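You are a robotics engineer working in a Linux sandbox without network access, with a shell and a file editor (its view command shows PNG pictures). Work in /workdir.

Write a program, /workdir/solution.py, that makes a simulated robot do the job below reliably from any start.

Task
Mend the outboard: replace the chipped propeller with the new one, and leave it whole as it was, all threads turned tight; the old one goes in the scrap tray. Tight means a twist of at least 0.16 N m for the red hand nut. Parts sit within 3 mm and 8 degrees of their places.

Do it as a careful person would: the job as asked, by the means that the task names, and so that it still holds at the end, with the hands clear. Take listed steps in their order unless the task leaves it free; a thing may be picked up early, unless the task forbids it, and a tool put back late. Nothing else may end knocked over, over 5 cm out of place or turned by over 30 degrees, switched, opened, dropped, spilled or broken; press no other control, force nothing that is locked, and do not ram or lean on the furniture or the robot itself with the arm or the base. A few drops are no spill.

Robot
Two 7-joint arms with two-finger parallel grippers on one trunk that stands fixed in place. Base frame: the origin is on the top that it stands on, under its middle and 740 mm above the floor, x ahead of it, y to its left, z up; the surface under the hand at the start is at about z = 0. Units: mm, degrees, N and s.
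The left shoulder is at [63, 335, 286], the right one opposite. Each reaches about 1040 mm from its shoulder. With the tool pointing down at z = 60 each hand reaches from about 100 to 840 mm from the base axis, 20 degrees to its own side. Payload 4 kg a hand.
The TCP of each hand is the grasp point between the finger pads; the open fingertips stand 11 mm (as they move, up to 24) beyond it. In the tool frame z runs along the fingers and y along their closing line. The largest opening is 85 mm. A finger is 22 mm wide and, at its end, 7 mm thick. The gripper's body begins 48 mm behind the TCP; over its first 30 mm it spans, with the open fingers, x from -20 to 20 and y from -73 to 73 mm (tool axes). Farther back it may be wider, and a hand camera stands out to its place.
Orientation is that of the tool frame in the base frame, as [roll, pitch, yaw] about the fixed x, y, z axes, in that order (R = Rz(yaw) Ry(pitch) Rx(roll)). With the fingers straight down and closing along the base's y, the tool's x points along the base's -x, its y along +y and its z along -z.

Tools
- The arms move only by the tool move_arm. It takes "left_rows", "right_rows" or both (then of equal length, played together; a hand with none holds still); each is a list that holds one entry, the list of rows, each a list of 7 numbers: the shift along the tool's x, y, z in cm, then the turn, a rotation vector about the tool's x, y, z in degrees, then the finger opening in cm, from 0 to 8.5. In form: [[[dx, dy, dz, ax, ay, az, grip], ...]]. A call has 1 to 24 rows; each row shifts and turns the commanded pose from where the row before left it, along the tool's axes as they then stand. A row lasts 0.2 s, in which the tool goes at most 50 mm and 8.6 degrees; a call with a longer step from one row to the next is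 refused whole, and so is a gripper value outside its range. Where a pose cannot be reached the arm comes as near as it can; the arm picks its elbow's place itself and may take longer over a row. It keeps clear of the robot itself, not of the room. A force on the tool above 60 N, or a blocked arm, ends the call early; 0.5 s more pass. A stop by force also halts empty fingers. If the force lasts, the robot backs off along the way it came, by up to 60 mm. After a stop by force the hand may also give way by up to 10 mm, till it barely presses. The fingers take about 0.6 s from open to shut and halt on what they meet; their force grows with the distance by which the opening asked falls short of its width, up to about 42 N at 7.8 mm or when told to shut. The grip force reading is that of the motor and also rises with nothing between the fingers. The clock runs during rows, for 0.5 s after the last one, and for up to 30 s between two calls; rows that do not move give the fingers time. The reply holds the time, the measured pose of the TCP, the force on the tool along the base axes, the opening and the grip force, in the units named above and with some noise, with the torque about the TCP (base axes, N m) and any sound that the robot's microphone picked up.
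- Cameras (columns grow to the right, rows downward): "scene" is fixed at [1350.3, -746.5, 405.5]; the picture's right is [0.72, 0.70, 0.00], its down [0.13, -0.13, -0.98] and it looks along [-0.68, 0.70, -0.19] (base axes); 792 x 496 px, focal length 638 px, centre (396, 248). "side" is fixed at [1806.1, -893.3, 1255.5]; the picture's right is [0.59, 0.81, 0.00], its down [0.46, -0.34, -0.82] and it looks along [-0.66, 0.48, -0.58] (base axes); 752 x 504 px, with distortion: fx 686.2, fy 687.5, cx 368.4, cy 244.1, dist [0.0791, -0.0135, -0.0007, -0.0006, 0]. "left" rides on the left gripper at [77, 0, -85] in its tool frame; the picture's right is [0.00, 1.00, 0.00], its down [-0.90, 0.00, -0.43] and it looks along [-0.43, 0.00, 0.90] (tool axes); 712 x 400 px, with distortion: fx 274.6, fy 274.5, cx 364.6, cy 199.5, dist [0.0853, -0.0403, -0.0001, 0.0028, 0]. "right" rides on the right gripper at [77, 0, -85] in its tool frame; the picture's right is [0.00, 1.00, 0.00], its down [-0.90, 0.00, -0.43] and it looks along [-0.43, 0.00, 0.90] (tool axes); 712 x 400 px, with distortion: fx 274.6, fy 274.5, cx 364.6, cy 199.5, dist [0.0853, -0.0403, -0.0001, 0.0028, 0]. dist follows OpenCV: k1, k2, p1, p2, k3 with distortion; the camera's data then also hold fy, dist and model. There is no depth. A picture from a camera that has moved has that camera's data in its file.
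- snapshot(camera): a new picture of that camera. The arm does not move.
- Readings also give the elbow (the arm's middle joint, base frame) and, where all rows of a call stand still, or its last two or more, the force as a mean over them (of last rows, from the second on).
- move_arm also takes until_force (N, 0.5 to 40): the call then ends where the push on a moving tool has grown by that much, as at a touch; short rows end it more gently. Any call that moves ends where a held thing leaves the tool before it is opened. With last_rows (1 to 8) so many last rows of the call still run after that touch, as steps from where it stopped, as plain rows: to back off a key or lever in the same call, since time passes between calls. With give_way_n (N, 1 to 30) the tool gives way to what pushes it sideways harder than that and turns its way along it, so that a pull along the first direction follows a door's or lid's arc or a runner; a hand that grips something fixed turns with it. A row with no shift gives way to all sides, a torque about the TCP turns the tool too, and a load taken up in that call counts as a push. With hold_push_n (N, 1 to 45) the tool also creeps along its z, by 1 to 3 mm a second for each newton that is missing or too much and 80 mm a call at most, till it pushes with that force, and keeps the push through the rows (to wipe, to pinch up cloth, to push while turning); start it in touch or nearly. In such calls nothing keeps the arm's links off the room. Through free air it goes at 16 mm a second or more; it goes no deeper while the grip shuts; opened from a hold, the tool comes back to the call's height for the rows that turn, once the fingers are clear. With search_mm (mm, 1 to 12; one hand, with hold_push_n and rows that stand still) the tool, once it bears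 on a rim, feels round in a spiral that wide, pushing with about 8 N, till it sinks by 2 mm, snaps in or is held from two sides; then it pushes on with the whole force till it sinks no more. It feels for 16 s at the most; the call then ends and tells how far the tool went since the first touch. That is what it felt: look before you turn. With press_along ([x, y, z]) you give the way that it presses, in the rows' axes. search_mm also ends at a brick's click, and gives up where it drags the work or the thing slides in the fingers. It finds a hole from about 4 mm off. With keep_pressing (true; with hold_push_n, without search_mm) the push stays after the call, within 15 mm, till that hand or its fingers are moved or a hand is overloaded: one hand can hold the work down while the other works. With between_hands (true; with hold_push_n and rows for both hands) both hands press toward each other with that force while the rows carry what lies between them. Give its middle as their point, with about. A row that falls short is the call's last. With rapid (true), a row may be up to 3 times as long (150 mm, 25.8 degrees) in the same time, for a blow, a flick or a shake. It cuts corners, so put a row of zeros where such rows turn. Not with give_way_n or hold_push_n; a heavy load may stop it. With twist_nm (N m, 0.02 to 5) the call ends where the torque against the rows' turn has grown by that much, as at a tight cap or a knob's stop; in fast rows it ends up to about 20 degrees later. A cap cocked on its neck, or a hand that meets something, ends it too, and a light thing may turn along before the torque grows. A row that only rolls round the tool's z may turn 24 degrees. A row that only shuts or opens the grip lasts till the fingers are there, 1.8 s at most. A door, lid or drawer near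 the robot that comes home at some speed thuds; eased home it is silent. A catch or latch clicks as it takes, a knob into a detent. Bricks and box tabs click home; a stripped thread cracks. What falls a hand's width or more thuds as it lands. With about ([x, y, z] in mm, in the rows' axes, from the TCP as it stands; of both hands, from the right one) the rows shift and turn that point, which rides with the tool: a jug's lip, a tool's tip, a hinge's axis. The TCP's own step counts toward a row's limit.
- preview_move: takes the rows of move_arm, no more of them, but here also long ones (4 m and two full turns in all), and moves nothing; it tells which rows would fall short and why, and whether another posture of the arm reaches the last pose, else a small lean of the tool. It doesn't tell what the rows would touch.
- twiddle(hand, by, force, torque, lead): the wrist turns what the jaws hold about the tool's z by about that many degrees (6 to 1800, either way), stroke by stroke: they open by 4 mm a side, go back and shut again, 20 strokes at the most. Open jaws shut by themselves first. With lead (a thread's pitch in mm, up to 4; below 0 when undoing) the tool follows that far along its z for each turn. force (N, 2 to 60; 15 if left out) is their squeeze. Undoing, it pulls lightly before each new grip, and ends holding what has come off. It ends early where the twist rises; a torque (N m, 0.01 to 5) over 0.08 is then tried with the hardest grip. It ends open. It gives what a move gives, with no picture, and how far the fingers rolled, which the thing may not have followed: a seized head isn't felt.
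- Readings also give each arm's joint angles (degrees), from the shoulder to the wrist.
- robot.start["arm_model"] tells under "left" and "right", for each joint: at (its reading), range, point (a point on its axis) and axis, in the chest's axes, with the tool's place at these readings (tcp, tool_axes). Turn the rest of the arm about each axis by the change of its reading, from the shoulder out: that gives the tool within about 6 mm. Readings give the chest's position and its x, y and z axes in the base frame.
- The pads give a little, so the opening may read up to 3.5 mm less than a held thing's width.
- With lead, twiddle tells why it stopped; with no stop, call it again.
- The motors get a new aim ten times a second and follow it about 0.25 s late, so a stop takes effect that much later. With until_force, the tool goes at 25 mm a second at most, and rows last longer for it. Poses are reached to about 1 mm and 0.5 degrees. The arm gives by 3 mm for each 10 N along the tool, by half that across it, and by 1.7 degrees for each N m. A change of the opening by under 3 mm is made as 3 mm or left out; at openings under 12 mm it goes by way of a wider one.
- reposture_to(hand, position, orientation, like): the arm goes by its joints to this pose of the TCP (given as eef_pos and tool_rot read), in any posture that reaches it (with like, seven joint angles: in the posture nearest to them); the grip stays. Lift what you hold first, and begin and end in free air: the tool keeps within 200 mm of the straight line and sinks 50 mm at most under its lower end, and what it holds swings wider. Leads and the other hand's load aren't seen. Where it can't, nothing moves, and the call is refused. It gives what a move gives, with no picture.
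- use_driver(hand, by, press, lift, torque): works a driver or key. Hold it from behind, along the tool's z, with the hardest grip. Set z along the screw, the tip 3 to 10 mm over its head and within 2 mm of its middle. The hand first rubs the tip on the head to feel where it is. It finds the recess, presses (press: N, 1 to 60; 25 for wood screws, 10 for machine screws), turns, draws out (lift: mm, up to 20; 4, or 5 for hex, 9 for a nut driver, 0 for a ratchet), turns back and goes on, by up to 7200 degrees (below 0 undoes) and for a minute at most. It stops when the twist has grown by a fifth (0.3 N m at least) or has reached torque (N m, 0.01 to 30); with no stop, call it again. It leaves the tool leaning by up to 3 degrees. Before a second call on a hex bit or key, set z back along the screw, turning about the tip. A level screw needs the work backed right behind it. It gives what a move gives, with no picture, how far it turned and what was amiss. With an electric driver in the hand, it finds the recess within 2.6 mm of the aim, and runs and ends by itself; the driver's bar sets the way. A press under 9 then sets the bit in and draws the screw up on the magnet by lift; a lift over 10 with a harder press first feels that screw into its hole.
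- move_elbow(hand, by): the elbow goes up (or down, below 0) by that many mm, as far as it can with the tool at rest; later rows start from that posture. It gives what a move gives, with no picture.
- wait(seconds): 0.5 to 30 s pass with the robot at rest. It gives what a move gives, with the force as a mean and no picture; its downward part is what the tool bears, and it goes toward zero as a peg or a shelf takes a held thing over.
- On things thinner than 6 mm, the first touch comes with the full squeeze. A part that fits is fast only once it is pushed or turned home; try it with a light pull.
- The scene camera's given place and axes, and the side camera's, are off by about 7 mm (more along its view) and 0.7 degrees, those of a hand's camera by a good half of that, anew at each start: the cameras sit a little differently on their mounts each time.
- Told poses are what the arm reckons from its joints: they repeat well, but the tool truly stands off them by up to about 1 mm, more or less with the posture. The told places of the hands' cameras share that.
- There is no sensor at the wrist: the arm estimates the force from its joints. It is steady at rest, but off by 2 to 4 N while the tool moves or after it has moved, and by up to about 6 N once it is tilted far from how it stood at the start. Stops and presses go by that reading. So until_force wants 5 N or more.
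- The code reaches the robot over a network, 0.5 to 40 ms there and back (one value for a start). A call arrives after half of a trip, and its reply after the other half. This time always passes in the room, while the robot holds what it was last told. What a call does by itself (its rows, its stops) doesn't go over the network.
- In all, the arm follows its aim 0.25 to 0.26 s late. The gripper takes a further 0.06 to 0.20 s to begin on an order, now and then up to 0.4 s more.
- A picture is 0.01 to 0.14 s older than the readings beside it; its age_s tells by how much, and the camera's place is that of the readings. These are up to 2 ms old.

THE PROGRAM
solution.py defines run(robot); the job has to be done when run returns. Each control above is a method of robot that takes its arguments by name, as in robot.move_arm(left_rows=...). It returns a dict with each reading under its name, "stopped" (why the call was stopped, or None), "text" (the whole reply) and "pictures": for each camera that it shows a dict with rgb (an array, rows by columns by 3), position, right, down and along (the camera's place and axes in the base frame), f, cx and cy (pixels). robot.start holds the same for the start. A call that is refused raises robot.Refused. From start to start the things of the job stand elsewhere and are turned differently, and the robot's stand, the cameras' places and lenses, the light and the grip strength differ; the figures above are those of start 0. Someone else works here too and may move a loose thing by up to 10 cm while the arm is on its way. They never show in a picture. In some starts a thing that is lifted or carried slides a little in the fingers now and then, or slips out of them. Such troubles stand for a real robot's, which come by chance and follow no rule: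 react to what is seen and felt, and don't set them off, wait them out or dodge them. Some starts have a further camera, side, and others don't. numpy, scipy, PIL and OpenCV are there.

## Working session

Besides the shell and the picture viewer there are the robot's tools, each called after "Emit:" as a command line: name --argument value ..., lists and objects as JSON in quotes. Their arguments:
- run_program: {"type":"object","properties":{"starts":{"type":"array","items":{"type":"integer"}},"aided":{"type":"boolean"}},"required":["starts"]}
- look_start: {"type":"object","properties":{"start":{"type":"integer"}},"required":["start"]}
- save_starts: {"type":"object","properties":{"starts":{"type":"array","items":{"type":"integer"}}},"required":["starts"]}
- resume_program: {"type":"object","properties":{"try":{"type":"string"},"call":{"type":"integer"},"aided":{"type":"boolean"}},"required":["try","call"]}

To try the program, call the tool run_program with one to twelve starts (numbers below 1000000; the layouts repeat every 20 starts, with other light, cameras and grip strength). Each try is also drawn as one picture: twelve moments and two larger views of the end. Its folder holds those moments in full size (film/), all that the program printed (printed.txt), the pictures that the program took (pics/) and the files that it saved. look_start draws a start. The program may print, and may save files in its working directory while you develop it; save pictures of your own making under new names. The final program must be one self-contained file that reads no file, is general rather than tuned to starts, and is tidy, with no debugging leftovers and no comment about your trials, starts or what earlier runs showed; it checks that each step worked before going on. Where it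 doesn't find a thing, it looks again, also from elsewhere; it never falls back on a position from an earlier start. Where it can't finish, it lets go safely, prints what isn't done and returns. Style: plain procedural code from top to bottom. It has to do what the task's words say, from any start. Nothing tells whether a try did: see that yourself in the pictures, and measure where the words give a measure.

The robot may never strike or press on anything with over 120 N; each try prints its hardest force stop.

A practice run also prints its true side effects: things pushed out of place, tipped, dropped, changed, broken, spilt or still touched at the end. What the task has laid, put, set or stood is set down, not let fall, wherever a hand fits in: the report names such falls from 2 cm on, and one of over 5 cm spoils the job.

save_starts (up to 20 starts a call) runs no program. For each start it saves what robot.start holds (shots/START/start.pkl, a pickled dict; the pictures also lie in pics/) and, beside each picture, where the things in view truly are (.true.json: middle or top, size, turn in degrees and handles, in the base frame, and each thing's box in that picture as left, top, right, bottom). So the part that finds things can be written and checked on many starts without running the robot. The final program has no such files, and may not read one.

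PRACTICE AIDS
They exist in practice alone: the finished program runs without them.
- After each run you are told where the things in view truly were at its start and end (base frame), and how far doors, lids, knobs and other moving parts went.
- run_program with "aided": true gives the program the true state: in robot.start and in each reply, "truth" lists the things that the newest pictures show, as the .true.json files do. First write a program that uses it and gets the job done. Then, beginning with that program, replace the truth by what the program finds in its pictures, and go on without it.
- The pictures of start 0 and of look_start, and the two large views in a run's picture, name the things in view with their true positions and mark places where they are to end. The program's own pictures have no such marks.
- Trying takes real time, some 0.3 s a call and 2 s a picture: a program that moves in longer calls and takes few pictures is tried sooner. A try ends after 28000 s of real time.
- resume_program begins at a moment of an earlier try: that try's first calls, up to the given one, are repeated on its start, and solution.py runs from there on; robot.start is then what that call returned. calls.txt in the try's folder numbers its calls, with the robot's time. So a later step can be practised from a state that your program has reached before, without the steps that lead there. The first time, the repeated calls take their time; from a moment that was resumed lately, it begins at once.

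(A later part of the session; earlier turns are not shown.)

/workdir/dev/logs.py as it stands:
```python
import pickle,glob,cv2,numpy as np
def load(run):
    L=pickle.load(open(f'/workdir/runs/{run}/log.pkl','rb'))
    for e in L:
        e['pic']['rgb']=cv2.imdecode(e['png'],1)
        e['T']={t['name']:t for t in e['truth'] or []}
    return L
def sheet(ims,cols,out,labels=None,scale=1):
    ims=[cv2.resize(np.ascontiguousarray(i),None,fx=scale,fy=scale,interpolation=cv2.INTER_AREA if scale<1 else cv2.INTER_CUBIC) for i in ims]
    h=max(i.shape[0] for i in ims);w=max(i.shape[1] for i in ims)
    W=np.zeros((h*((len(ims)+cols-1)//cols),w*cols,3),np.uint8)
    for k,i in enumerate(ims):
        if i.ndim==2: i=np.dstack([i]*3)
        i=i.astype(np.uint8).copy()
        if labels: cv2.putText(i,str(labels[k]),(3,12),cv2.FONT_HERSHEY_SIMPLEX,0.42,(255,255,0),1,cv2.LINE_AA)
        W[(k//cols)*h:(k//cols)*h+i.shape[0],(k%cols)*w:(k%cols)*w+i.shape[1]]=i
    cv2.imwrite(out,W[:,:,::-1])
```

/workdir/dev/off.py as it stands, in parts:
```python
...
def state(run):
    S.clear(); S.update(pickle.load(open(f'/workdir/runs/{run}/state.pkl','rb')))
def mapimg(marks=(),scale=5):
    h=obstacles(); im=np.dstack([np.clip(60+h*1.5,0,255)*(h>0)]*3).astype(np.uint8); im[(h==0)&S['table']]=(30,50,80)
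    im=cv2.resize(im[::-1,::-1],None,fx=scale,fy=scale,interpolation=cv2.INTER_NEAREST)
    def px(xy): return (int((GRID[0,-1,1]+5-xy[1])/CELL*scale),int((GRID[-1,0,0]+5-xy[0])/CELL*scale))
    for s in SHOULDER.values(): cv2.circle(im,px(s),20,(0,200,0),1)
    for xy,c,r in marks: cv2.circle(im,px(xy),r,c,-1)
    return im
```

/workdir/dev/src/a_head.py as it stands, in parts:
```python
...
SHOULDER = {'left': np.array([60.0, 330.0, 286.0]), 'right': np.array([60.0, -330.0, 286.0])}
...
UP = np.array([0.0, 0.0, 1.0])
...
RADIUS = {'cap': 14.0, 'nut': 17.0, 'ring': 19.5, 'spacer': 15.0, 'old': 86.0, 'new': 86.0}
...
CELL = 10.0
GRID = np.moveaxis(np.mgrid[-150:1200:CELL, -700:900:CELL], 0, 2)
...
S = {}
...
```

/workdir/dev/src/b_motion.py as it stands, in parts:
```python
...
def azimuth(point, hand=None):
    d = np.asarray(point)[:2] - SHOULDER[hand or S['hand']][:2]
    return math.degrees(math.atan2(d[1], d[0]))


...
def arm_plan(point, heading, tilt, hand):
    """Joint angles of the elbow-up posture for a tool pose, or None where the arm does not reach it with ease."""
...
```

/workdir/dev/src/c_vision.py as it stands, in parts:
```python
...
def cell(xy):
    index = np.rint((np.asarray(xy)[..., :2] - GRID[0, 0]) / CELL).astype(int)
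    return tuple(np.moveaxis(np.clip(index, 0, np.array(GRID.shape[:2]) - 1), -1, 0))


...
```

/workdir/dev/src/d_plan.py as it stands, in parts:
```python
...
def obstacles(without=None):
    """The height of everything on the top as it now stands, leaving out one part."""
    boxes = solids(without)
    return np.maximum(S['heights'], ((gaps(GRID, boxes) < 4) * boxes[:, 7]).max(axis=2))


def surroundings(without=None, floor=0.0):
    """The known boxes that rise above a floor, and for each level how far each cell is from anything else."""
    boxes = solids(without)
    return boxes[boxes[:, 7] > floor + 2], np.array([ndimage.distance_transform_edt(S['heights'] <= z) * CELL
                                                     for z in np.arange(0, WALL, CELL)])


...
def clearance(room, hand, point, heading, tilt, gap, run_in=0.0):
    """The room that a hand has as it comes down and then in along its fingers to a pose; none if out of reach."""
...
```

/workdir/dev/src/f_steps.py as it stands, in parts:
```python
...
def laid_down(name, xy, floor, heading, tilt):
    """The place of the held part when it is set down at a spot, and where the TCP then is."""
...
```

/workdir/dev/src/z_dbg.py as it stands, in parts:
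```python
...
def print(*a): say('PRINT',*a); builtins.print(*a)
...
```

```bash
cd /workdir && ls; ls -d */ | head; ls runs 2>/dev/null | tail -20; cat dev/f.sh; sh dev/f.sh 041_start366 950 1230 200 | head -80
```

```text
__pycache__
dev
pics
runs
shots
solution.py
start0
__pycache__/
dev/
pics/
runs/
shots/
start0/
037_start332
037_start333
037_start337
037_start341
037_start343
037_start347
037_start354
038_start312
039_start312
040_start109
040_start112
040_start116
041_start360
041_start361
041_start364
041_start366
041_start369
041_start372
041_start374
041_start379
#!/bin/sh
awk -v a=$2 -v b=$3 '$1+0>=a && $1+0<=b' /workdir/runs/$1/log.txt | grep -v "^ *fit\|move_elbow" | sed 's/  */ /g; s/stopped in row//; s/the commanded pose.*\[\]//; s/ Tz[-0-9.]*//' | cut -c1-${4:-230}
 952.7 call467 move_arm {} STOP: ['heard: thud'] r [745.5,-100.7,284.4] [13,30] F[-0.3,2.8,-0.5] gap85.1 j[20,38,0,63,4,48,-9] T[743.0,-90.0,26.0] y17.0 t1
 952.7 DROP old r [745.5,-100.7,284.4] [13,30] F[-0.3,2.8,-0.5] gap85.1 j[20,38,0,63,4,48,-9] dshaft 148
 952.7 < travel([908.6, -166.2, 106.2] 10.60 30) = EXC Lost | r [745.5,-100.7,284.4] [13,30] F[-0.3,2.8,-0.5] gap85.1 j[20,38,0,63,4,48,-9] T[743.0,-90.0,26.0] y17.0 t1
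 952.7 < scrap(old) = EXC Lost | r [745.5,-100.7,284.4] [13,30] F[-0.3,2.8,-0.5] gap85.1 j[20,38,0,63,4,48,-9] T[743.0,-90.0,26.0] y17.0 t1
 952.7 > recover(old)
 954.8 > find(old [745.5, -100.7, 284.4])
 958.8 < travel([625.5, -100.7, 260.0] -71.50) = None | r [626.2,-100.8,260.7] [-72,0] F[0.4,0.0,-0.4] gap85.1 j[28,45,16,48,-11,88,-88] 
 963.8 < travel([625.5, -100.7, 260.0] 63.50) = None | r [626.5,-100.7,260.4] [64,0] F[-0.2,0.7,0.3] gap85.1 j[18,46,-11,47,8,88,38] 
 966.2 < travel([625.5, -100.7, 260.0] 108.50) = None | r [625.1,-100.9,259.3] [109,0] F[-0.2,0.8,0.1] gap85.1 j[14,46,-20,47,15,88,79] 
 966.2 < find_tray((pic pic pic) ([915.0, -165.0] 90.00)) = ([920.9, -168.0] 86.19) | 
 970.5 < travel([680.9, -91.3, 186.0] 109.32) = None | r [680.6,-91.0,186.7] [109,0] F[-1.2,1.6,0.5] gap85.1 j[16,58,-19,37,16,86,82] 
 974.5 < travel([740.9, -211.3, 106.0] 19.32) = None | r [740.8,-210.9,105.6] [19,0] F[0.2,1.0,-0.8] gap85.1 j[8,65,-6,34,5,82,8] 
 979.2 < travel([680.9, -91.3, 186.0] -70.68) = None | r [680.1,-92.0,185.3] [-70,0] F[0.2,2.2,0.3] gap85.1 j[23,56,6,38,-5,86,-89] 
 979.2 < fit_pose((pic pic pic) old [740.9, -91.3, 26.0]) = {at=[742.3, -91.1, 27.1] up=[0.0, 0.0, 1.0] match=0.35} | T[743.0,-90.0,26.0] y17.0 t1
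 979.2 < examine(old [740.9, -91.3, 26.0]) = True | T[743.0,-90.0,26.0] y17.0 t1
 979.2 < find(old [745.5, -100.7, 284.4]) = None | r [680.1,-92.0,185.3] [-70,0] F[0.2,2.2,0.3] gap85.1 j[23,56,6,38,-5,86,-89] T[743.0,-90.0,26.0] y17.0 t1
 979.2 < recover(old) = None | r [680.1,-92.0,185.3] [-70,0] F[0.2,2.2,0.3] gap85.1 j[23,56,6,38,-5,86,-89] T[743.0,-90.0,26.0] y17.0 t1
 979.2 > scrap(old)
 979.2 < choose_grip(old {at=[742.3, -91.1, 26.0] up=[0.0, 0.0, 1.0] match=0.35 yaw=17.00 fresh=True} room 35 ()) = (right 32.00 35 68.00 35.00) | T[743.0,-90.0,26.0] y17.0 t1
 995.7 < travel([709.1, -111.9, 105.3] 32.00 35) = None | r [708.8,-111.1,105.4] [32,35] F[0.8,3.1,0.1] gap68.5 j[2,47,-20,91,16,11,6] 
 995.7 < still_there(old 14) = True | T[743.0,-90.0,26.0] y17.0 t1
 998.6 < still_there(old 7) = True | T[743.0,-90.0,26.0] y17.0 t1
 999.4 < approach(old 32.00 35 68.00) = True | r [735.3,-96.3,60.1] [32,35] F[1.1,1.7,-0.5] gap68.5 j[5,54,-18,85,16,10,5] T[743.0,-90.0,26.0] y17.0 t1
1001.1 < shut_on(old) = None | r [735.0,-96.4,60.2] [32,35] F[0.4,1.9,0.1] gap43.5 j[4,54,-18,85,16,10,5] T[742.0,-91.0,26.0] y17.0 t1
1003.0 < find_tray((pic) ([920.9, -168.0] 86.19)) = ([925.0, -165.0] 90.00) | T[717.0,-107.0,82.0] y13.0 t39
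1006.8 < travel([917.2, -166.5, 106.1] 10.66 35) = None | r [915.4,-164.9,104.9] [11,35] F[-0.4,2.2,-2.7] gap43.5 j[8,69,-12,36,14,41,-6] T[924.0,-162.0,75.0] y-9.0 t43
1006.8 < find_tray((pic) ([925.0, -165.0] 90.00)) = ([922.8, -168.8] 86.18) | T[924.0,-162.0,75.0] y-9.0 t43
1013.8 < lower(64.10) = 5.60 | r [914.9,-170.1,69.7] [11,35] F[1.2,2.8,0.3] gap43.5 j[8,71,-11,38,15,37,-6] T[924.0,-167.0,37.0] y-6.0 t29
1016.1 < release(old {at=[922.8, -168.8, 30.0] up=[0.0, 0.0, 1.0] yaw=-4.34}) = None | r [915.5,-170.8,124.4] [11,34] F[0.7,1.9,-0.9] gap67.8 j[7,68,-12,35,14,44,-5] T[956.0,-161.0,30.0] y-4.0 t0
1016.1 < still_there(old 14) = False | T[956.0,-161.0,30.0] y-4.0 t0
1016.1 < examine(old [922.8, -168.8, 30.0]) = False | T[956.0,-161.0,30.0] y-4.0 t0
1016.1 > find(old [922.8, -168.8, 30.0])
1019.9 call500 move_arm {} STOP: ['right hand out of reach, approached as far as the arm can: row 13 (row 13: joint 4 at its end (1 is at the shoulder); short by 6.0 mm and 3.0 degrees)'] r [792.8,-20
1021.8 call502 move_arm {} STOP: ['right hand out of reach, approached as far as the arm can: row 1 (row 1: joint 4 at its end (1 is at the shoulder); short by 21.0 mm and 1.0 degrees)'] r [787.8,-200
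1022.9 call503 move_arm {} STOP: ['right hand out of reach, approached as far as the arm can: row 3 (row 3: joint 4 at its end (1 is at the shoulder); short by 6.0 mm and 4.0 degrees)'] r [785.8,-201.
1023.8 call504 move_arm {} STOP: ['right hand out of reach, approached as far as the arm can: row 1 (row 1: joint 4 at its end (1 is at the shoulder); short by 21.0 mm and 1.0 degrees)'] r [784.1,-200
1024.6 call505 move_arm {} STOP: ['right hand out of reach, approached as far as the arm can: row 1 (row 1: joint 4 at its end (1 is at the shoulder); short by 9.0 mm and 1.0 degrees)'] r [782.0,-200.
1028.7 < swing_to([473.5, -256.3, 420.0] 10.11) = None | r [472.8,-256.0,420.4] [10,0] F[0.4,-0.1,-0.7] gap85.1 j[9,15,-2,68,1,97,-1] 
1028.7 < unwind() = None | r [472.8,-256.0,420.4] [10,0] F[0.4,-0.1,-0.7] gap85.1 j[9,15,-2,68,1,97,-1] 
1033.8 < travel([682.8, -228.8, 260.0] 130.58) = None | r [683.7,-227.9,259.7] [131,0] F[0.0,0.9,0.5] gap85.1 j[2,51,-23,39,17,92,115] 
1033.8 < find_tray((pic) ([922.8, -168.8] 86.18)) = ([922.0, -170.1] 86.23) | 
1033.8 < examine(old [951.9, -162.9, 30.0]) = False | T[956.0,-161.0,30.0] y-4.0 t0
1037.9 < travel([530.1, -10.7, 260.0] 124.18) = None | r [530.4,-10.7,260.4] [124,0] F[0.3,0.4,0.4] gap85.1 j[24,40,-21,60,13,82,81] 
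1041.5 < travel([530.1, -10.7, 260.0] 34.18) = None | r [530.2,-10.5,259.7] [34,0] F[-1.6,0.7,-0.2] gap85.1 j[33,38,-1,61,1,81,0] 
1045.2 < travel([530.1, -10.7, 260.0] -55.82) = None | r [530.1,-10.3,260.7] [-56,0] F[0.1,0.9,0.0] gap85.1 j[43,38,18,62,-11,82,-82] 
1045.2 < find_tray((pic pic pic) ([922.0, -170.1] 86.23)) = ([922.0, -169.7] 86.42) | 
1050.7 < travel([471.4, -202.9, 106.0] -72.84) = None | r [472.0,-203.6,105.8] [-73,0] F[-0.1,1.5,1.0] gap85.1 j[32,32,22,107,-17,44,-74] 
1054.3 < travel([471.4, -202.9, 106.0] 17.16) = None | r [471.2,-202.5,106.1] [17,0] F[-0.1,1.4,0.0] gap85.1 j[15,31,-3,106,2,43,-2] 
1058.0 < travel([471.4, -202.9, 106.0] 107.16) = None | r [471.0,-202.7,106.2] [107,0] F[0.1,0.7,-0.1] gap85.1 j[-2,34,-28,105,22,46,70] 
1058.0 < fit_pose((pic pic pic) old [471.4, -202.9, 26.0]) = {at=[474.3, -236.3, -15.3] up=[-0.1, -0.1, 1.0] match=0.36} | T[956.0,-161.0,30.0] y-4.0 t0
1058.0 < examine(old [471.4, -202.9, 26.0]) = False | T[956.0,-161.0,30.0] y-4.0 t0
1077.0 < travel([610.1, -70.7, 260.0] 117.62) = None | r [610.5,-69.8,259.3] [118,0] F[-0.5,0.1,1.1] gap85.1 j[14,48,-30,47,22,90,82] 
1080.8 < travel([610.1, -70.7, 260.0] 27.62) = None | r [610.5,-71.4,260.3] [28,0] F[0.5,0.7,-0.5] gap85.1 j[20,45,-12,49,8,87,-2] 
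1084.4 < travel([610.1, -70.7, 260.0] -62.38) = None | r [609.2,-70.6,260.7] [-62,0] F[0.8,-0.5,-0.6] gap85.1 j[28,44,7,49,-5,87,-85] 
1084.4 < find_tray((pic pic pic) ([922.0, -169.7] 86.42)) = ([922.8, -169.1] 86.42) | 
1089.5 < travel([496.5, -211.4, 106.0] -74.80) = None | r [496.5,-211.7,105.4] [-75,0] F[0.0,0.8,-0.1] gap85.1 j[20,33,8,102,-6,46,-84] 
1093.1 < travel([496.5, -211.4, 106.0] 15.20) = None | r [496.6,-211.4,105.9] [15,0] F[-0.2,0.9,0.0] gap85.1 j[4,34,-16,102,13,45,-12] 
1096.9 < travel([496.5, -211.4, 106.0] 105.20) = None | r [496.9,-211.2,105.7] [105,0] F[-0.4,0.9,0.1] gap85.1 j[-11,40,-41,101,33,51,61] 
1096.9 < fit_pose((pic pic pic) old [496.5, -211.4, 26.0]) = {at=[473.0, -234.3, -15.3] up=[-0.1, -0.2, 1.0] match=0.34} | T[956.0,-161.0,30.0] y-4.0 t0
1096.9 < examine(old [496.5, -211.4, 26.0]) = False | T[956.0,-161.0,30.0] y-4.0 t0
1115.4 < travel([600.1, -200.7, 260.0] 103.46) = None | r [600.0,-199.8,259.2] [104,0] F[-0.9,1.3,0.5] gap85.1 j[7,37,-14,64,9,80,84] 
1119.2 < travel([600.1, -200.7, 260.0] 13.46) = None | r [600.3,-201.1,260.9] [13,0] F[0.2,1.6,-0.5] gap85.1 j[16,36,6,65,-4,80,3] 
1122.8 < travel([600.1, -200.7, 260.0] -76.54) = None | r [600.3,-201.0,259.4] [-76,0] F[0.6,1.2,-0.4] gap85.1 j[28,37,28,66,-16,81,-78] 
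1122.8 < find_tray((pic pic pic) ([922.8, -169.1] 86.42)) = ([924.7, -168.2] 85.23) | 
1126.6 < travel([496.0, -230.8, 106.0] -77.19) = None | r [495.1,-230.8,105.7] [-77,0] F[0.2,1.4,0.0] gap85.1 j[30,34,25,104,-19,46,-72] 
1130.2 < travel([496.0, -230.8, 106.0] 12.81) = None | r [497.0,-230.6,106.3] [12,0] F[-0.4,0.6,-0.5] gap85.1 j[13,33,0,102,0,45,0] 
1134.1 < travel([496.0, -230.8, 106.0] 102.81) = None | r [495.4,-231.1,106.7] [103,0] F[-0.7,2.3,0.3] gap85.1 j[-3,35,-24,102,19,46,73] 
1134.1 < fit_pose((pic pic pic) old [496.0, -230.8, 26.0]) = {at=[473.4, -234.4, -14.4] up=[-0.1, -0.2, 1.0] match=0.35} | T[956.0,-161.0,30.0] y-4.0 t0
1134.1 < examine(old [496.0, -230.8, 26.0]) = False | T[956.0,-161.0,30.0] y-4.0 t0
1150.4 < travel([670.0, -200.0, 260.0] 99.34) = None | r [669.1,-199.9,260.3] [100,0] F[0.4,1.4,0.1] gap85.1 j[4,49,-23,43,17,91,80] 
1155.8 < travel([670.0, -320.0, 260.0] -35.66) = None | r [670.2,-319.8,260.5] [-36,0] F[-0.8,2.0,0.3] gap85.1 j[2,44,4,49,-3,87,-35] 
1158.6 < travel([670.0, -200.0, 260.0] -80.66) = None | r [670.7,-200.3,259.2] [-81,0] F[0.6,0.4,0.1] gap85.1 j[16,48,13,43,-10,90,-88] 
1158.6 < find_tray((pic pic pic) ([924.7, -168.2] 85.23)) = ([926.2, -168.6] 85.95) | 
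1162.7 < travel([504.7, -254.5, 106.0] -80.36) = None | r [504.3,-253.6,106.8] [-81,0] F[0.2,1.8,0.7] gap85.1 j[18,33,12,102,-9,45,-82] 
1166.5 < travel([504.7, -254.5, 106.0] 9.64) = None | r [504.6,-254.7,105.0] [10,0] F[-0.5,1.5,1.1] gap85.1 j[1,34,-12,102,9,45,-8] 
1170.1 < travel([504.7, -254.5, 106.0] 99.64) = None | r [505.0,-254.9,105.8] [100,0] F[-0.2,1.7,0.9] gap85.1 j[-15,39,-37,101,30,50,64] 
1170.1 < fit_pose((pic pic pic) old [504.7, -254.5, 26.0]) = {at=[475.1, -237.0, -14.3] up=[-0.2, -0.1, 1.0] match=0.32} | T[956.0,-161.0,30.0] y-4.0 t0
1170.1 < examine(old [504.7, -254.5, 26.0]) = False | T[956.0,-161.0,30.0] y-4.0 t0
1190.6 < swing_to([474.1, -260.1, 420.0] 9.58) = None | r [473.5,-260.1,420.0] [10,0] F[0.6,1.1,-0.4] gap85.1 j[8,15,-2,68,1,97,0] 
1190.6 < unwind() = None | r [473.5,-260.1,420.0] [10,0] F[0.6,1.1,-0.4] gap85.1 j[8,15,-2,68,1,97,0] 
```

```bash
cd /workdir && tail -n 30 runs/041_start374/log.txt | cut -c1-220; echo; tail -n 45 runs/041_start379/log.txt | grep -v "^ *fit" | cut -c1-250; cat dev/t35.py; cat dev/off.py
```

```text
 634.5   < travel([531.8, 158.0, 260.0] -111.00) = None | l [531.9,157.6,259.7] [-111,0] F[-1.6,-0.8,0.0] Tz-0.29 gap85.2 j[-2,34,-39,76,21,77,74] 
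 638.3      call316 move_elbow {'hand': 'left', 'by': 200} STOP: ['left hand out of reach, approached as far as the arm can: row 1'] l [531.5,157.7,259.9] [-111,0] F[-1.7,-0.3,0.3] Tz-0.21 gap85.2 j[9,30,-18,77,9,75,83] 
 641.9    < travel([384.8, 78.4, 106.0] -127.75) = None | l [384.0,79.2,105.2] [-128,0] F[-1.1,0.7,0.1] Tz-0.22 gap85.2 j[23,31,-21,110,16,42,75] 
 645.6    < travel([384.8, 78.4, 106.0] -37.75) = None | l [385.8,78.6,106.2] [-38,0] F[0.1,0.5,1.1] Tz-0.2 gap85.2 j[40,29,3,110,-2,41,2] 
 649.4    < travel([324.8, 78.4, 106.0] 52.25) = None | l [324.5,78.4,106.0] [52,0] F[-0.4,0.7,0.5] Tz-0.14 gap85.2 j[64,26,27,119,-19,39,-77] 
 649.4    < fit_pose((pic pic pic) new [384.8, 78.4, 26.0]) = {at=[385.1, 78.4, 26.2] up=[-0.0, 0.0, -1.0] match=0.54} |  T[411.0,68.0,89.0] y147.0 t0
 649.4   < examine(new [384.8, 78.4, 26.0]) = True |  T[411.0,68.0,89.0] y147.0 t0
 649.4  < find(new [351.8, 218.0, 301.4]) = None | l [324.5,78.4,106.0] [52,0] F[-0.4,0.7,0.5] Tz-0.14 gap85.2 j[64,26,27,119,-19,39,-77] T[411.0,68.0,89.0] y147.0 t0
 649.4 < recover(new) = None | l [324.5,78.4,106.0] [52,0] F[-0.4,0.7,0.5] Tz-0.14 gap85.2 j[64,26,27,119,-19,39,-77] T[411.0,68.0,89.0] y147.0 t0
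 649.4 > mount(new)
 649.4  < choose_grip(new {at=[385.1, 78.4, 26.0] up=[-0.0, -0.0, -1.0] match=0.54 yaw=78.00 fresh=True} room 0.00 ()) = (left -37.00 0.00 68.00 0.00) |  T[411.0,68.0,89.0] y147.0 t0
 669.9   < travel([385.1, 78.4, 119.1] -37.00 0.00) = None | l [384.8,78.8,119.3] [-37,0] F[-0.5,-0.6,0.6] Tz-0.08 gap68.0 j[40,28,3,109,-2,43,2] 
        fit new ([385.5, 78.3, 26.0] 0.60) T[411.0,68.0,89.0] y147.0 t0
 669.9   < still_there(new 14) = True |  T[411.0,68.0,89.0] y147.0 t0
        fit new ([385.3, 78.3, 26.0] 0.46) T[411.0,68.0,89.0] y147.0 t0
 672.8   < still_there(new 7) = True |  T[411.0,68.0,89.0] y147.0 t0
 674.2  < approach(new -37.00 0.00 68.00) = True | l [385.0,78.1,64.7] [-36,0] F[-0.9,-0.3,0.5] Tz-0.23 gap68.0 j[40,34,4,112,-4,34,2] T[411.0,68.0,89.0] y147.0 t0
 675.9  < shut_on(new) = None | l [385.4,78.5,64.9] [-36,0] F[1.0,-1.6,2.4] Tz-0.21 gap43.6 j[40,34,4,112,-4,34,2] T[385.0,79.0,26.0] y-140.0 t180
 677.7  > turn_over(new)
 681.0    < swing_to([392.3, 73.1, 420.0] -37.71) = None | l [392.5,73.7,420.1] [-38,0] F[-1.9,0.0,-3.5] Tz0.05 gap43.6 j[37,15,-1,68,0,97,0] T[392.0,74.0,381.0] y-141.0 t180
 681.0   < unwind() = None | l [392.5,73.7,420.1] [-38,0] F[-1.9,0.0,-3.5] Tz0.05 gap43.6 j[37,15,-1,68,0,97,0] T[392.0,74.0,381.0] y-141.0 t180
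 715.8  < turn_over(new) = None | r [450.7,-299.3,439.1] [-90,0] F[0.4,0.8,1.2] Tz-0.21 gap43.6 j[0,11,-5,70,1,99,-95] T[451.0,-299.0,403.0] y14.0 t2
 715.8   < parking_spot(new 0.00) = EXC Stuck there is no room to set the new propeller down |  T[451.0,-299.0,403.0] y14.0 t2
 715.8  < park(new 0.00) = EXC Stuck there is no room to set the new propeller down | r [450.7,-299.3,439.1] [-90,0] F[0.4,0.8,1.2] Tz-0.21 gap43.6 j[0,11,-5,70,1,99,-95] T[451.0,-299.0,403.0] y14.0 t2
 715.8 < mount(new) = EXC Stuck there is no room to set the new propeller down | r [450.7,-299.3,439.1] [-90,0] F[0.4,0.8,1.2] Tz-0.21 gap43.6 j[0,11,-5,70,1,99,-95] T[451.0,-299.0,403.0] y14.0 t2
PRINT Stopped: there is no room to set the new propeller down
PRINT Not done: put on the new propeller; put on the spacer; put on the anode ring; align the new propeller; screw on the hand nut; press on the cone cap
 715.8  < parking_spot(new 0) = EXC Stuck there is no room to set the new propeller down |  T[451.0,-299.0,403.0] y14.0 t2
 715.8 < park(new) = EXC Stuck there is no room to set the new propeller down | r [450.7,-299.3,439.1] [-90,0] F[0.4,0.8,1.2] Tz-0.21 gap43.6 j[0,11,-5,70,1,99,-95] T[451.0,-299.0,403.0] y14.0 t2
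PRINT The hand could not be taken clear: there is no room to set the new propeller down

 275.0    < travel([107.7, 49.2, 172.6] -2.50) = None | l [108.3,49.6,173.0] [-2,0] F[-0.7,-1.1,-0.7] Tz-0.03 gap85.1 j[56,10,-27,126,6,46,-84] 
 280.2    < travel([107.7, 109.2, 132.6] -92.50) = None | l [107.9,108.5,132.7] [-92,0] F[0.9,-1.3,-0.2] Tz0.03 gap85.1 j[60,8,-19,139,5,34,10] 
 283.8    < travel([107.7, 109.2, 132.6] -182.50) = None | l [107.4,108.9,132.6] [-183,0] F[0.2,0.5,-0.7] Tz-0.16 gap85.1 j[45,10,-36,138,10,34,93] 
 283.8    < fit_pose((pic pic pic) cap [47.7, 49.2, 12.6]) = {at=[46.9, 49.3, 12.6] up=[1.0, 0.0, -0.3] match=0.28} |  T[48.0,50.0,13.0] y-138.0 t108
 283.8   < examine(cap [47.7, 49.2, 12.6]) = True |  T[48.0,50.0,13.0] y-138.0 t108
 283.8  < find(cap [76.8, 44.1, 40.8]) = None | l [107.4,108.9,132.6] [-183,0] F[0.2,0.5,-0.7] Tz-0.16 gap85.1 j[45,10,-36,138,10,34,93] T[48.0,50.0,13.0] y-138.0 t108
 283.8 < recover(cap) = None | l [107.4,108.9,132.6] [-183,0] F[0.2,0.5,-0.7] Tz-0.16 gap85.1 j[45,10,-36,138,10,34,93] T[48.0,50.0,13.0] y-138.0 t108
 283.8 > set_aside(cap)
 283.8  < choose_grip(cap {at=[46.9, 49.3, 12.7] up=[1.0, 0.0, -0.3] match=0.28 yaw=0.00 fresh=True} room 0.00 ()) = (left -10.00 -45 38.80 56.00) |  T[48.0,50.0,13.0] y-138.0 t108
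 289.6      call132 move_elbow {'hand': 'left', 'by': 200} STOP: ['left hand out of reach, approached as far as the arm can: row 1'] l [107.4,108.9,132.6] [-183,0] F[0.2,0.5,-0.9] Tz-0.16 gap85.1 j[45,10,-36,138,10,34,93] 
 298.1   < travel([95.7, 40.7, 65.3] -10.00 -45) = None | l [95.8,41.2,64.6] [-10,-45] F[0.0,1.4,2.2] Tz0.17 gap38.9 j[40,48,-18,113,-21,56,-29] 
 299.7      call135 move_arm {'until_force': 10} STOP: ["left hand out of reach, approached as far as the arm can: row 4 (row 4: the arm would meet the robot's body; short by 3.0 mm and 0.0 degrees)"] l [76.4,44.0,45.4] [-10,-45] F[0.0,1.7,1.4] Tz0.2
 300.4      call136 move_arm {} STOP: ["left hand out of reach, approached as far as the arm can: row 1 (row 1: the arm would meet the robot's body; short by 7.0 mm and 0.0 degrees)"] l [76.4,44.1,45.5] [-10,-45] F[0.1,1.7,1.4] Tz0.28 gap38.9 j[41,50
 301.2      call137 move_arm {} STOP: ["left hand out of reach, approached as far as the arm can: row 1 (row 1: the arm would meet the robot's body; short by 7.0 mm and 0.0 degrees)"] l [76.4,44.0,45.5] [-10,-45] F[-0.1,1.6,1.5] Tz0.27 gap38.9 j[41,5
 301.9      call138 move_arm {} STOP: ["left hand out of reach, approached as far as the arm can: row 1 (row 1: the arm would meet the robot's body; short by 7.0 mm and 0.0 degrees)"] l [76.4,44.1,45.5] [-10,-45] F[-0.1,1.7,1.6] Tz0.27 gap38.9 j[41,5
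 302.6      call139 move_arm {} STOP: ["left hand out of reach, approached as far as the arm can: row 1 (row 1: the arm would meet the robot's body; short by 7.0 mm and 0.0 degrees)"] l [76.4,44.0,45.5] [-10,-45] F[0.0,1.8,1.5] Tz0.29 gap38.9 j[41,50
 302.6  < approach(cap -10.00 -45 38.80) = True | l [76.4,44.0,45.5] [-10,-45] F[0.0,1.8,1.5] Tz0.29 gap38.9 j[41,50,-19,116,-22,50,-28] T[48.0,50.0,13.0] y-138.0 t108
 303.7  < shut_on(cap) = EXC Lost  | l [76.5,44.1,45.5] [-10,-45] F[0.9,1.5,1.5] Tz0.27 gap0.0 j[41,50,-19,116,-23,50,-28] T[48.0,50.0,13.0] y-138.0 t108
 303.7 < set_aside(cap) = EXC Lost  | l [76.5,44.1,45.5] [-10,-45] F[0.9,1.5,1.5] Tz0.27 gap0.0 j[41,50,-19,116,-23,50,-28] T[48.0,50.0,13.0] y-138.0 t108
 303.7 > recover(cap)
 305.9  > find(cap [76.5, 44.1, 45.5])
 309.5   < travel([76.5, 44.1, 260.0] 3.30) = None | l [76.0,45.6,260.1] [3,0] F[1.4,-1.1,-0.7] Tz-0.1 gap85.1 j[58,1,-29,115,0,64,-90] 
 313.9   < travel([76.5, 104.1, 260.0] -86.70) = None | l [76.2,104.2,259.4] [-86,0] F[0.6,-0.4,0.1] Tz0.05 gap85.1 j[62,-8,-20,123,-3,65,6] 
 317.7   < travel([76.5, 44.1, 260.0] -176.70) = None | l [76.1,44.2,259.1] [-177,0] F[2.3,-0.1,-0.2] Tz-0.17 gap85.1 j[67,1,-20,115,1,64,89] 
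 323.0    < travel([108.2, 109.2, 132.6] -182.41) = None | l [108.5,109.2,133.1] [-183,0] F[-1.2,-0.4,-0.9] Tz-0.04 gap85.1 j[66,8,-12,139,3,34,102] 
 326.8    < travel([108.2, 109.2, 132.6] -92.41) = None | l [108.8,109.0,132.9] [-92,0] F[0.7,-0.3,0.0] Tz-0.02 gap85.1 j[75,7,-2,139,1,34,14] 
 331.8    < travel([108.2, 49.2, 172.6] -2.41) = None | l [107.5,49.4,172.5] [-3,0] F[0.6,0.1,-0.3] Tz0.05 gap85.1 j[71,9,-10,126,2,46,-80] 
 331.8    < fit_pose((pic pic pic) cap [48.2, 49.2, 12.6]) = {at=[47.3, 49.3, 12.6] up=[1.0, 0.0, -0.2] match=0.26} |  T[48.0,50.0,13.0] y-138.0 t108
 331.8   < examine(cap [48.2, 49.2, 12.6]) = True |  T[48.0,50.0,13.0] y-138.0 t108
 331.8  < find(cap [76.5, 44.1, 45.5]) = None | l [107.5,49.4,172.5] [-3,0] F[0.6,0.1,-0.3] Tz0.05 gap85.1 j[71,9,-10,126,2,46,-80] T[48.0,50.0,13.0] y-138.0 t108
 331.8 < recover(cap) = None | l [107.5,49.4,172.5] [-3,0] F[0.6,0.1,-0.3] Tz0.05 gap85.1 j[71,9,-10,126,2,46,-80] T[48.0,50.0,13.0] y-138.0 t108
 331.8 > set_aside(cap)
 331.8  < choose_grip(cap {at=[47.3, 49.3, 12.8] up=[1.0, 0.0, -0.2] match=0.26 yaw=0.00 fresh=True} room 0.00 ()) = (left -190.00 50 38.80 -45.00) |  T[48.0,50.0,13.0] y-138.0 t108
 340.4      call155 move_arm {} STOP: ['left hand out of reach, approached as far as the arm can: row 12 (row 12: joint 4 at its end (1 is at the shoulder); short by 4.0 mm and 7.0 degrees)'] l [105.4,45.3,133.5] [-72,19] F[0.9,-0.9,-1.2] Tz-0.06 gap
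 341.2      call156 move_arm {} STOP: ['left hand out of reach, approached as far as the arm can: row 1 (row 1: joint 4 at its end (1 is at the shoulder); short by 4.0 mm and 7.0 degrees)'] l [105.2,45.4,133.6] [-72,19] F[0.0,-0.8,-2.1] Tz-0.17 gap38
 343.4      call158 move_elbow {'hand': 'left', 'by': 200} STOP: ['left hand out of reach, approached as far as the arm can: row 1'] l [104.8,45.5,163.0] [-72,19] F[-0.3,-0.6,-1.4] Tz-0.12 gap38.9 j[10,8,-79,141,34,22,-46] 
 349.0      call159 move_arm {} STOP: ['the left upper arm leant on something, up to 21 N'] l [99.3,39.3,286.8] [-190,50] F[-0.2,1.2,3.5] Tz0.15 gap38.9 j[18,89,-126,100,35,98,50] 
 349.9      call160 move_arm {} STOP:stopped in row 2 (left hand): the arm was blocked (upper arm on something outside); the co ['the left upper arm leant on something, up to 62 N'] l [97.3,38.9,279.5] [-191,49] F[-1.2,0.0,3.4] Tz-0.06 gap38.9 j[18,8
 350.6   < travel([100.2, 40.0, 60.8] -190.00 50) = EXC Stuck the hand did not get through to [100.  40.  61.] | l [97.8,38.6,309.6] [-191,49] F[0.7,2.0,3.3] Tz-0.01 gap38.9 j[19,85,-127,98,33,99,50] 
 350.6  < approach(cap -190.00 50 38.80) = EXC Stuck the hand did not get through to [100.  40.  61.] | l [97.8,38.6,309.6] [-191,49] F[0.7,2.0,3.3] Tz-0.01 gap38.9 j[19,85,-127,98,33,99,50] T[48.0,50.0,13.0] y-138.0 t108
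 350.6 < set_aside(cap) = EXC Stuck the hand did not get through to [100.  40.  61.] | l [97.8,38.6,309.6] [-191,49] F[0.7,2.0,3.3] Tz-0.01 gap38.9 j[19,85,-127,98,33,99,50] T[48.0,50.0,13.0] y-138.0 t108
PRINT Stopped: the hand did not get through to [100.  40.  61.]
PRINT Not done: take off the cone cap; take off the hand nut; take off the anode ring; take off the spacer; scrap the chipped propeller; put on the new propeller; put on the spacer; put on the anode ring; align the new propeller; screw on the hand nu
 359.4  < swing_to([113.7, -86.5, 420.0] -82.65) = None | l [113.6,-86.8,420.0] [-83,0] F[0.5,1.5,-1.4] Tz-0.23 gap85.1 j[81,15,-3,68,1,97,0] 
 359.4 < unwind() = None | l [113.6,-86.8,420.0] [-83,0] F[0.5,1.5,-1.4] Tz-0.23 gap85.1 j[81,15,-3,68,1,97,0] 
exec(open('/workdir/dev/off.py').read())
import re
runs={}
for r in sorted(glob.glob('/workdir/runs/03[137]_start*')):
    n=r.split('/')[-1]
    if 'is mended' in open(r+'/log.txt').read(): runs[int(n.split('start')[1])%20]=n
for k,run in sorted(runs.items()):
    state(run); log=open(f'/workdir/runs/{run}/log.txt').read().split('> mount(new)')[0]
    for m in re.finditer(r'release\((\w+) \{at=(\[.*?\])',log):
        if m[1]!='old': S['places'][m[1]]={'at':np.array(eval(m[2])),'up':UP,'yaw':0.0}
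    w=S['worker']; S['hand']='left' if w=='right' else 'right'; S['places']['new']=None
    S.update(hang=np.array([0,0,35.]),axis=-UP,twist=15); out=[]; tilt=0; t0=time.time()
    try:
        for _ in range(4):
            xy,h=parking_spot('new',tilt); place,_=laid_down('new',xy,0,h,tilt); S['places']['new']=place
            g=choose_grip('new',place,room_round('new')); out.append((S['hand'][0],xy.tolist(),g and (g[0][0],g[2])))
            if not g or (g[0],g[2])==(w,0): break
            S['hand'],tilt=g[0],g[2]; ax=tool_axes(g[1],tilt); S['hang']=ax.T@(place['at']-grip_point('new',place,g[1],tilt)); S['axis']=ax.T@UP
    except Stuck as e: out.append(str(e))
    print(k,w,out,round(time.time()-t0,1))
import sys,glob,time,pickle; sys.path.insert(0,'/workdir/dev')
from logs import *
exec(''.join(open(f'/workdir/dev/src/{n}.py').read() for n in('a_head','b_motion','c_vision','c2_fit','d_plan','e_look','f_steps')))
np.set_printoptions(precision=1,suppress=True,linewidth=200)
def state(run):
    S.clear(); S.update(pickle.load(open(f'/workdir/runs/{run}/state.pkl','rb')))
def mapimg(marks=(),scale=5):
    h=obstacles(); im=np.dstack([np.clip(60+h*1.5,0,255)*(h>0)]*3).astype(np.uint8); im[(h==0)&S['table']]=(30,50,80)
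    im=cv2.resize(im[::-1,::-1],None,fx=scale,fy=scale,interpolation=cv2.INTER_NEAREST)
    def px(xy): return (int((GRID[0,-1,1]+5-xy[1])/CELL*scale),int((GRID[-1,0,0]+5-xy[0])/CELL*scale))
    for s in SHOULDER.values(): cv2.circle(im,px(s),20,(0,200,0),1)
    for xy,c,r in marks: cv2.circle(im,px(xy),r,c,-1)
    return im
```

```bash
cd /workdir && cat > dev/t37.py <<'E'
exec(open('/workdir/dev/off.py').read())
state('041_start374'); name='new'
heights=obstacles(name)
free, low, inland = (ndimage.distance_transform_edt(m) * CELL for m in (heights == 0, heights < 70, S['table']))
room=surroundings(name); marks=[]
for xy in GRID[(free>RADIUS[name]+2)&(inland>40)]:
    ok=False
    for h in azimuth(xy)+np.array((0,30,-30,60,-60,90,-90)):
        place,point=laid_down(name,xy,0,h,0)
        if clearance(room,S['hand'],point,h,0,68)>8 and arm_plan(point+110*UP,h,0,S['hand']): ok=True;break
    marks.append((xy,(0,255,0) if ok else (0,0,255),1 if free[cell(xy)]<106 else 2))
    if ok: print(xy,free[cell(xy)].round(),inland[cell(xy)].round(),np.linalg.norm(xy-SHOULDER['left'][:2]).round())
marks.append(((385,78),(255,255,0),4))
cv2.imwrite('/workdir/dev/m.png',mapimg(marks,6)); print(S['places'],free[cell(np.array((385,78)))])
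E
python dev/t37.py | tail -40; ls runs/041_start374 runs/041_start374/film | head -40
```

```text
[120. 190.] 112.0 220.0 152.0
[120. 200.] 103.0 220.0 143.0
[120. 210.] 94.0 220.0 134.0
[130. 150.] 94.0 230.0 193.0
[130. 160.] 103.0 230.0 184.0
[130. 170.] 112.0 230.0 175.0
[130. 180.] 112.0 230.0 166.0
[130. 190.] 108.0 230.0 157.0
[130. 200.] 104.0 230.0 148.0
[130. 210.] 100.0 230.0 139.0
[130. 220.] 92.0 230.0 130.0
[140. 150.] 89.0 240.0 197.0
[140. 160.] 98.0 240.0 188.0
[140. 170.] 108.0 240.0 179.0
[140. 180.] 103.0 240.0 170.0
[140. 190.] 98.0 240.0 161.0
[140. 200.] 95.0 240.0 153.0
[140. 210.] 92.0 240.0 144.0
[140. 220.] 91.0 240.0 136.0
[140. 230.] 90.0 240.0 128.0
[150. 160.] 95.0 250.0 192.0
[150. 170.] 100.0 250.0 184.0
[150. 180.] 94.0 250.0 175.0
[150. 190.] 89.0 250.0 166.0
[160. 160.] 92.0 260.0 197.0
[160. 170.] 92.0 260.0 189.0
[170. 160.] 91.0 270.0 202.0
[ 310. -340.] 90.0 70.0 715.0
[ 320. -340.] 90.0 70.0 719.0
[ 330. -340.] 91.0 70.0 722.0
[ 340. -340.] 92.0 70.0 726.0
[ 350. -340.] 95.0 70.0 730.0
[ 360. -340.] 98.0 70.0 734.0
[ 360. -330.] 89.0 80.0 725.0
[ 370. -340.] 100.0 70.0 738.0
[ 370. -330.] 94.0 80.0 729.0
[ 380. -340.] 90.0 70.0 742.0
[ 380. -330.] 90.0 80.0 733.0
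[ 380. -320.] 90.0 90.0 724.0
{'cap': {'at': array([440., 450.,  15.]), 'up': array([0., 0., 1.]), 'yaw': np.float64(302.5255683737229)}, 'nut': {'at': array([380. ,  90. ,   8.1]), 'up': array([0., 0., 1.]), 'yaw': np.float64(98.13010235415598)}, 'ring': {'at': array([530. , 430. ,   5.5]), 'up': array([0., 0., 1.]), 'yaw': np.float64(297.01147838636547)}, 'spacer': {'at': array([290., 110.,   6.]), 'up': array([0., 0., 1.]), 'yaw': np.float64(-58.72696997994329)}, 'old': {'at': array([249.4, -90.2,  30. ]), 'up': array([0., 0., 1.]), 'yaw': 101.0}, 'new': {'at': array([385.3,  78.3,  26. ]), 'up': array([-0., -0., -1.]), 'match': np.float32(0.54132533), 'yaw': 79.0}} 0.0
runs/041_start374:
calls.txt
film
film.png
log.pkl
log.txt
pics
printed.txt
solution.py
state.pkl

runs/041_start374/film:
00_0s.png
01_36s.png
02_80s.png
03_110s.png
04_142s.png
05_183s.png
06_230s.png
07_292s.png
08_363s.png
09_489s.png
10_611s.png
11_716s.png
```

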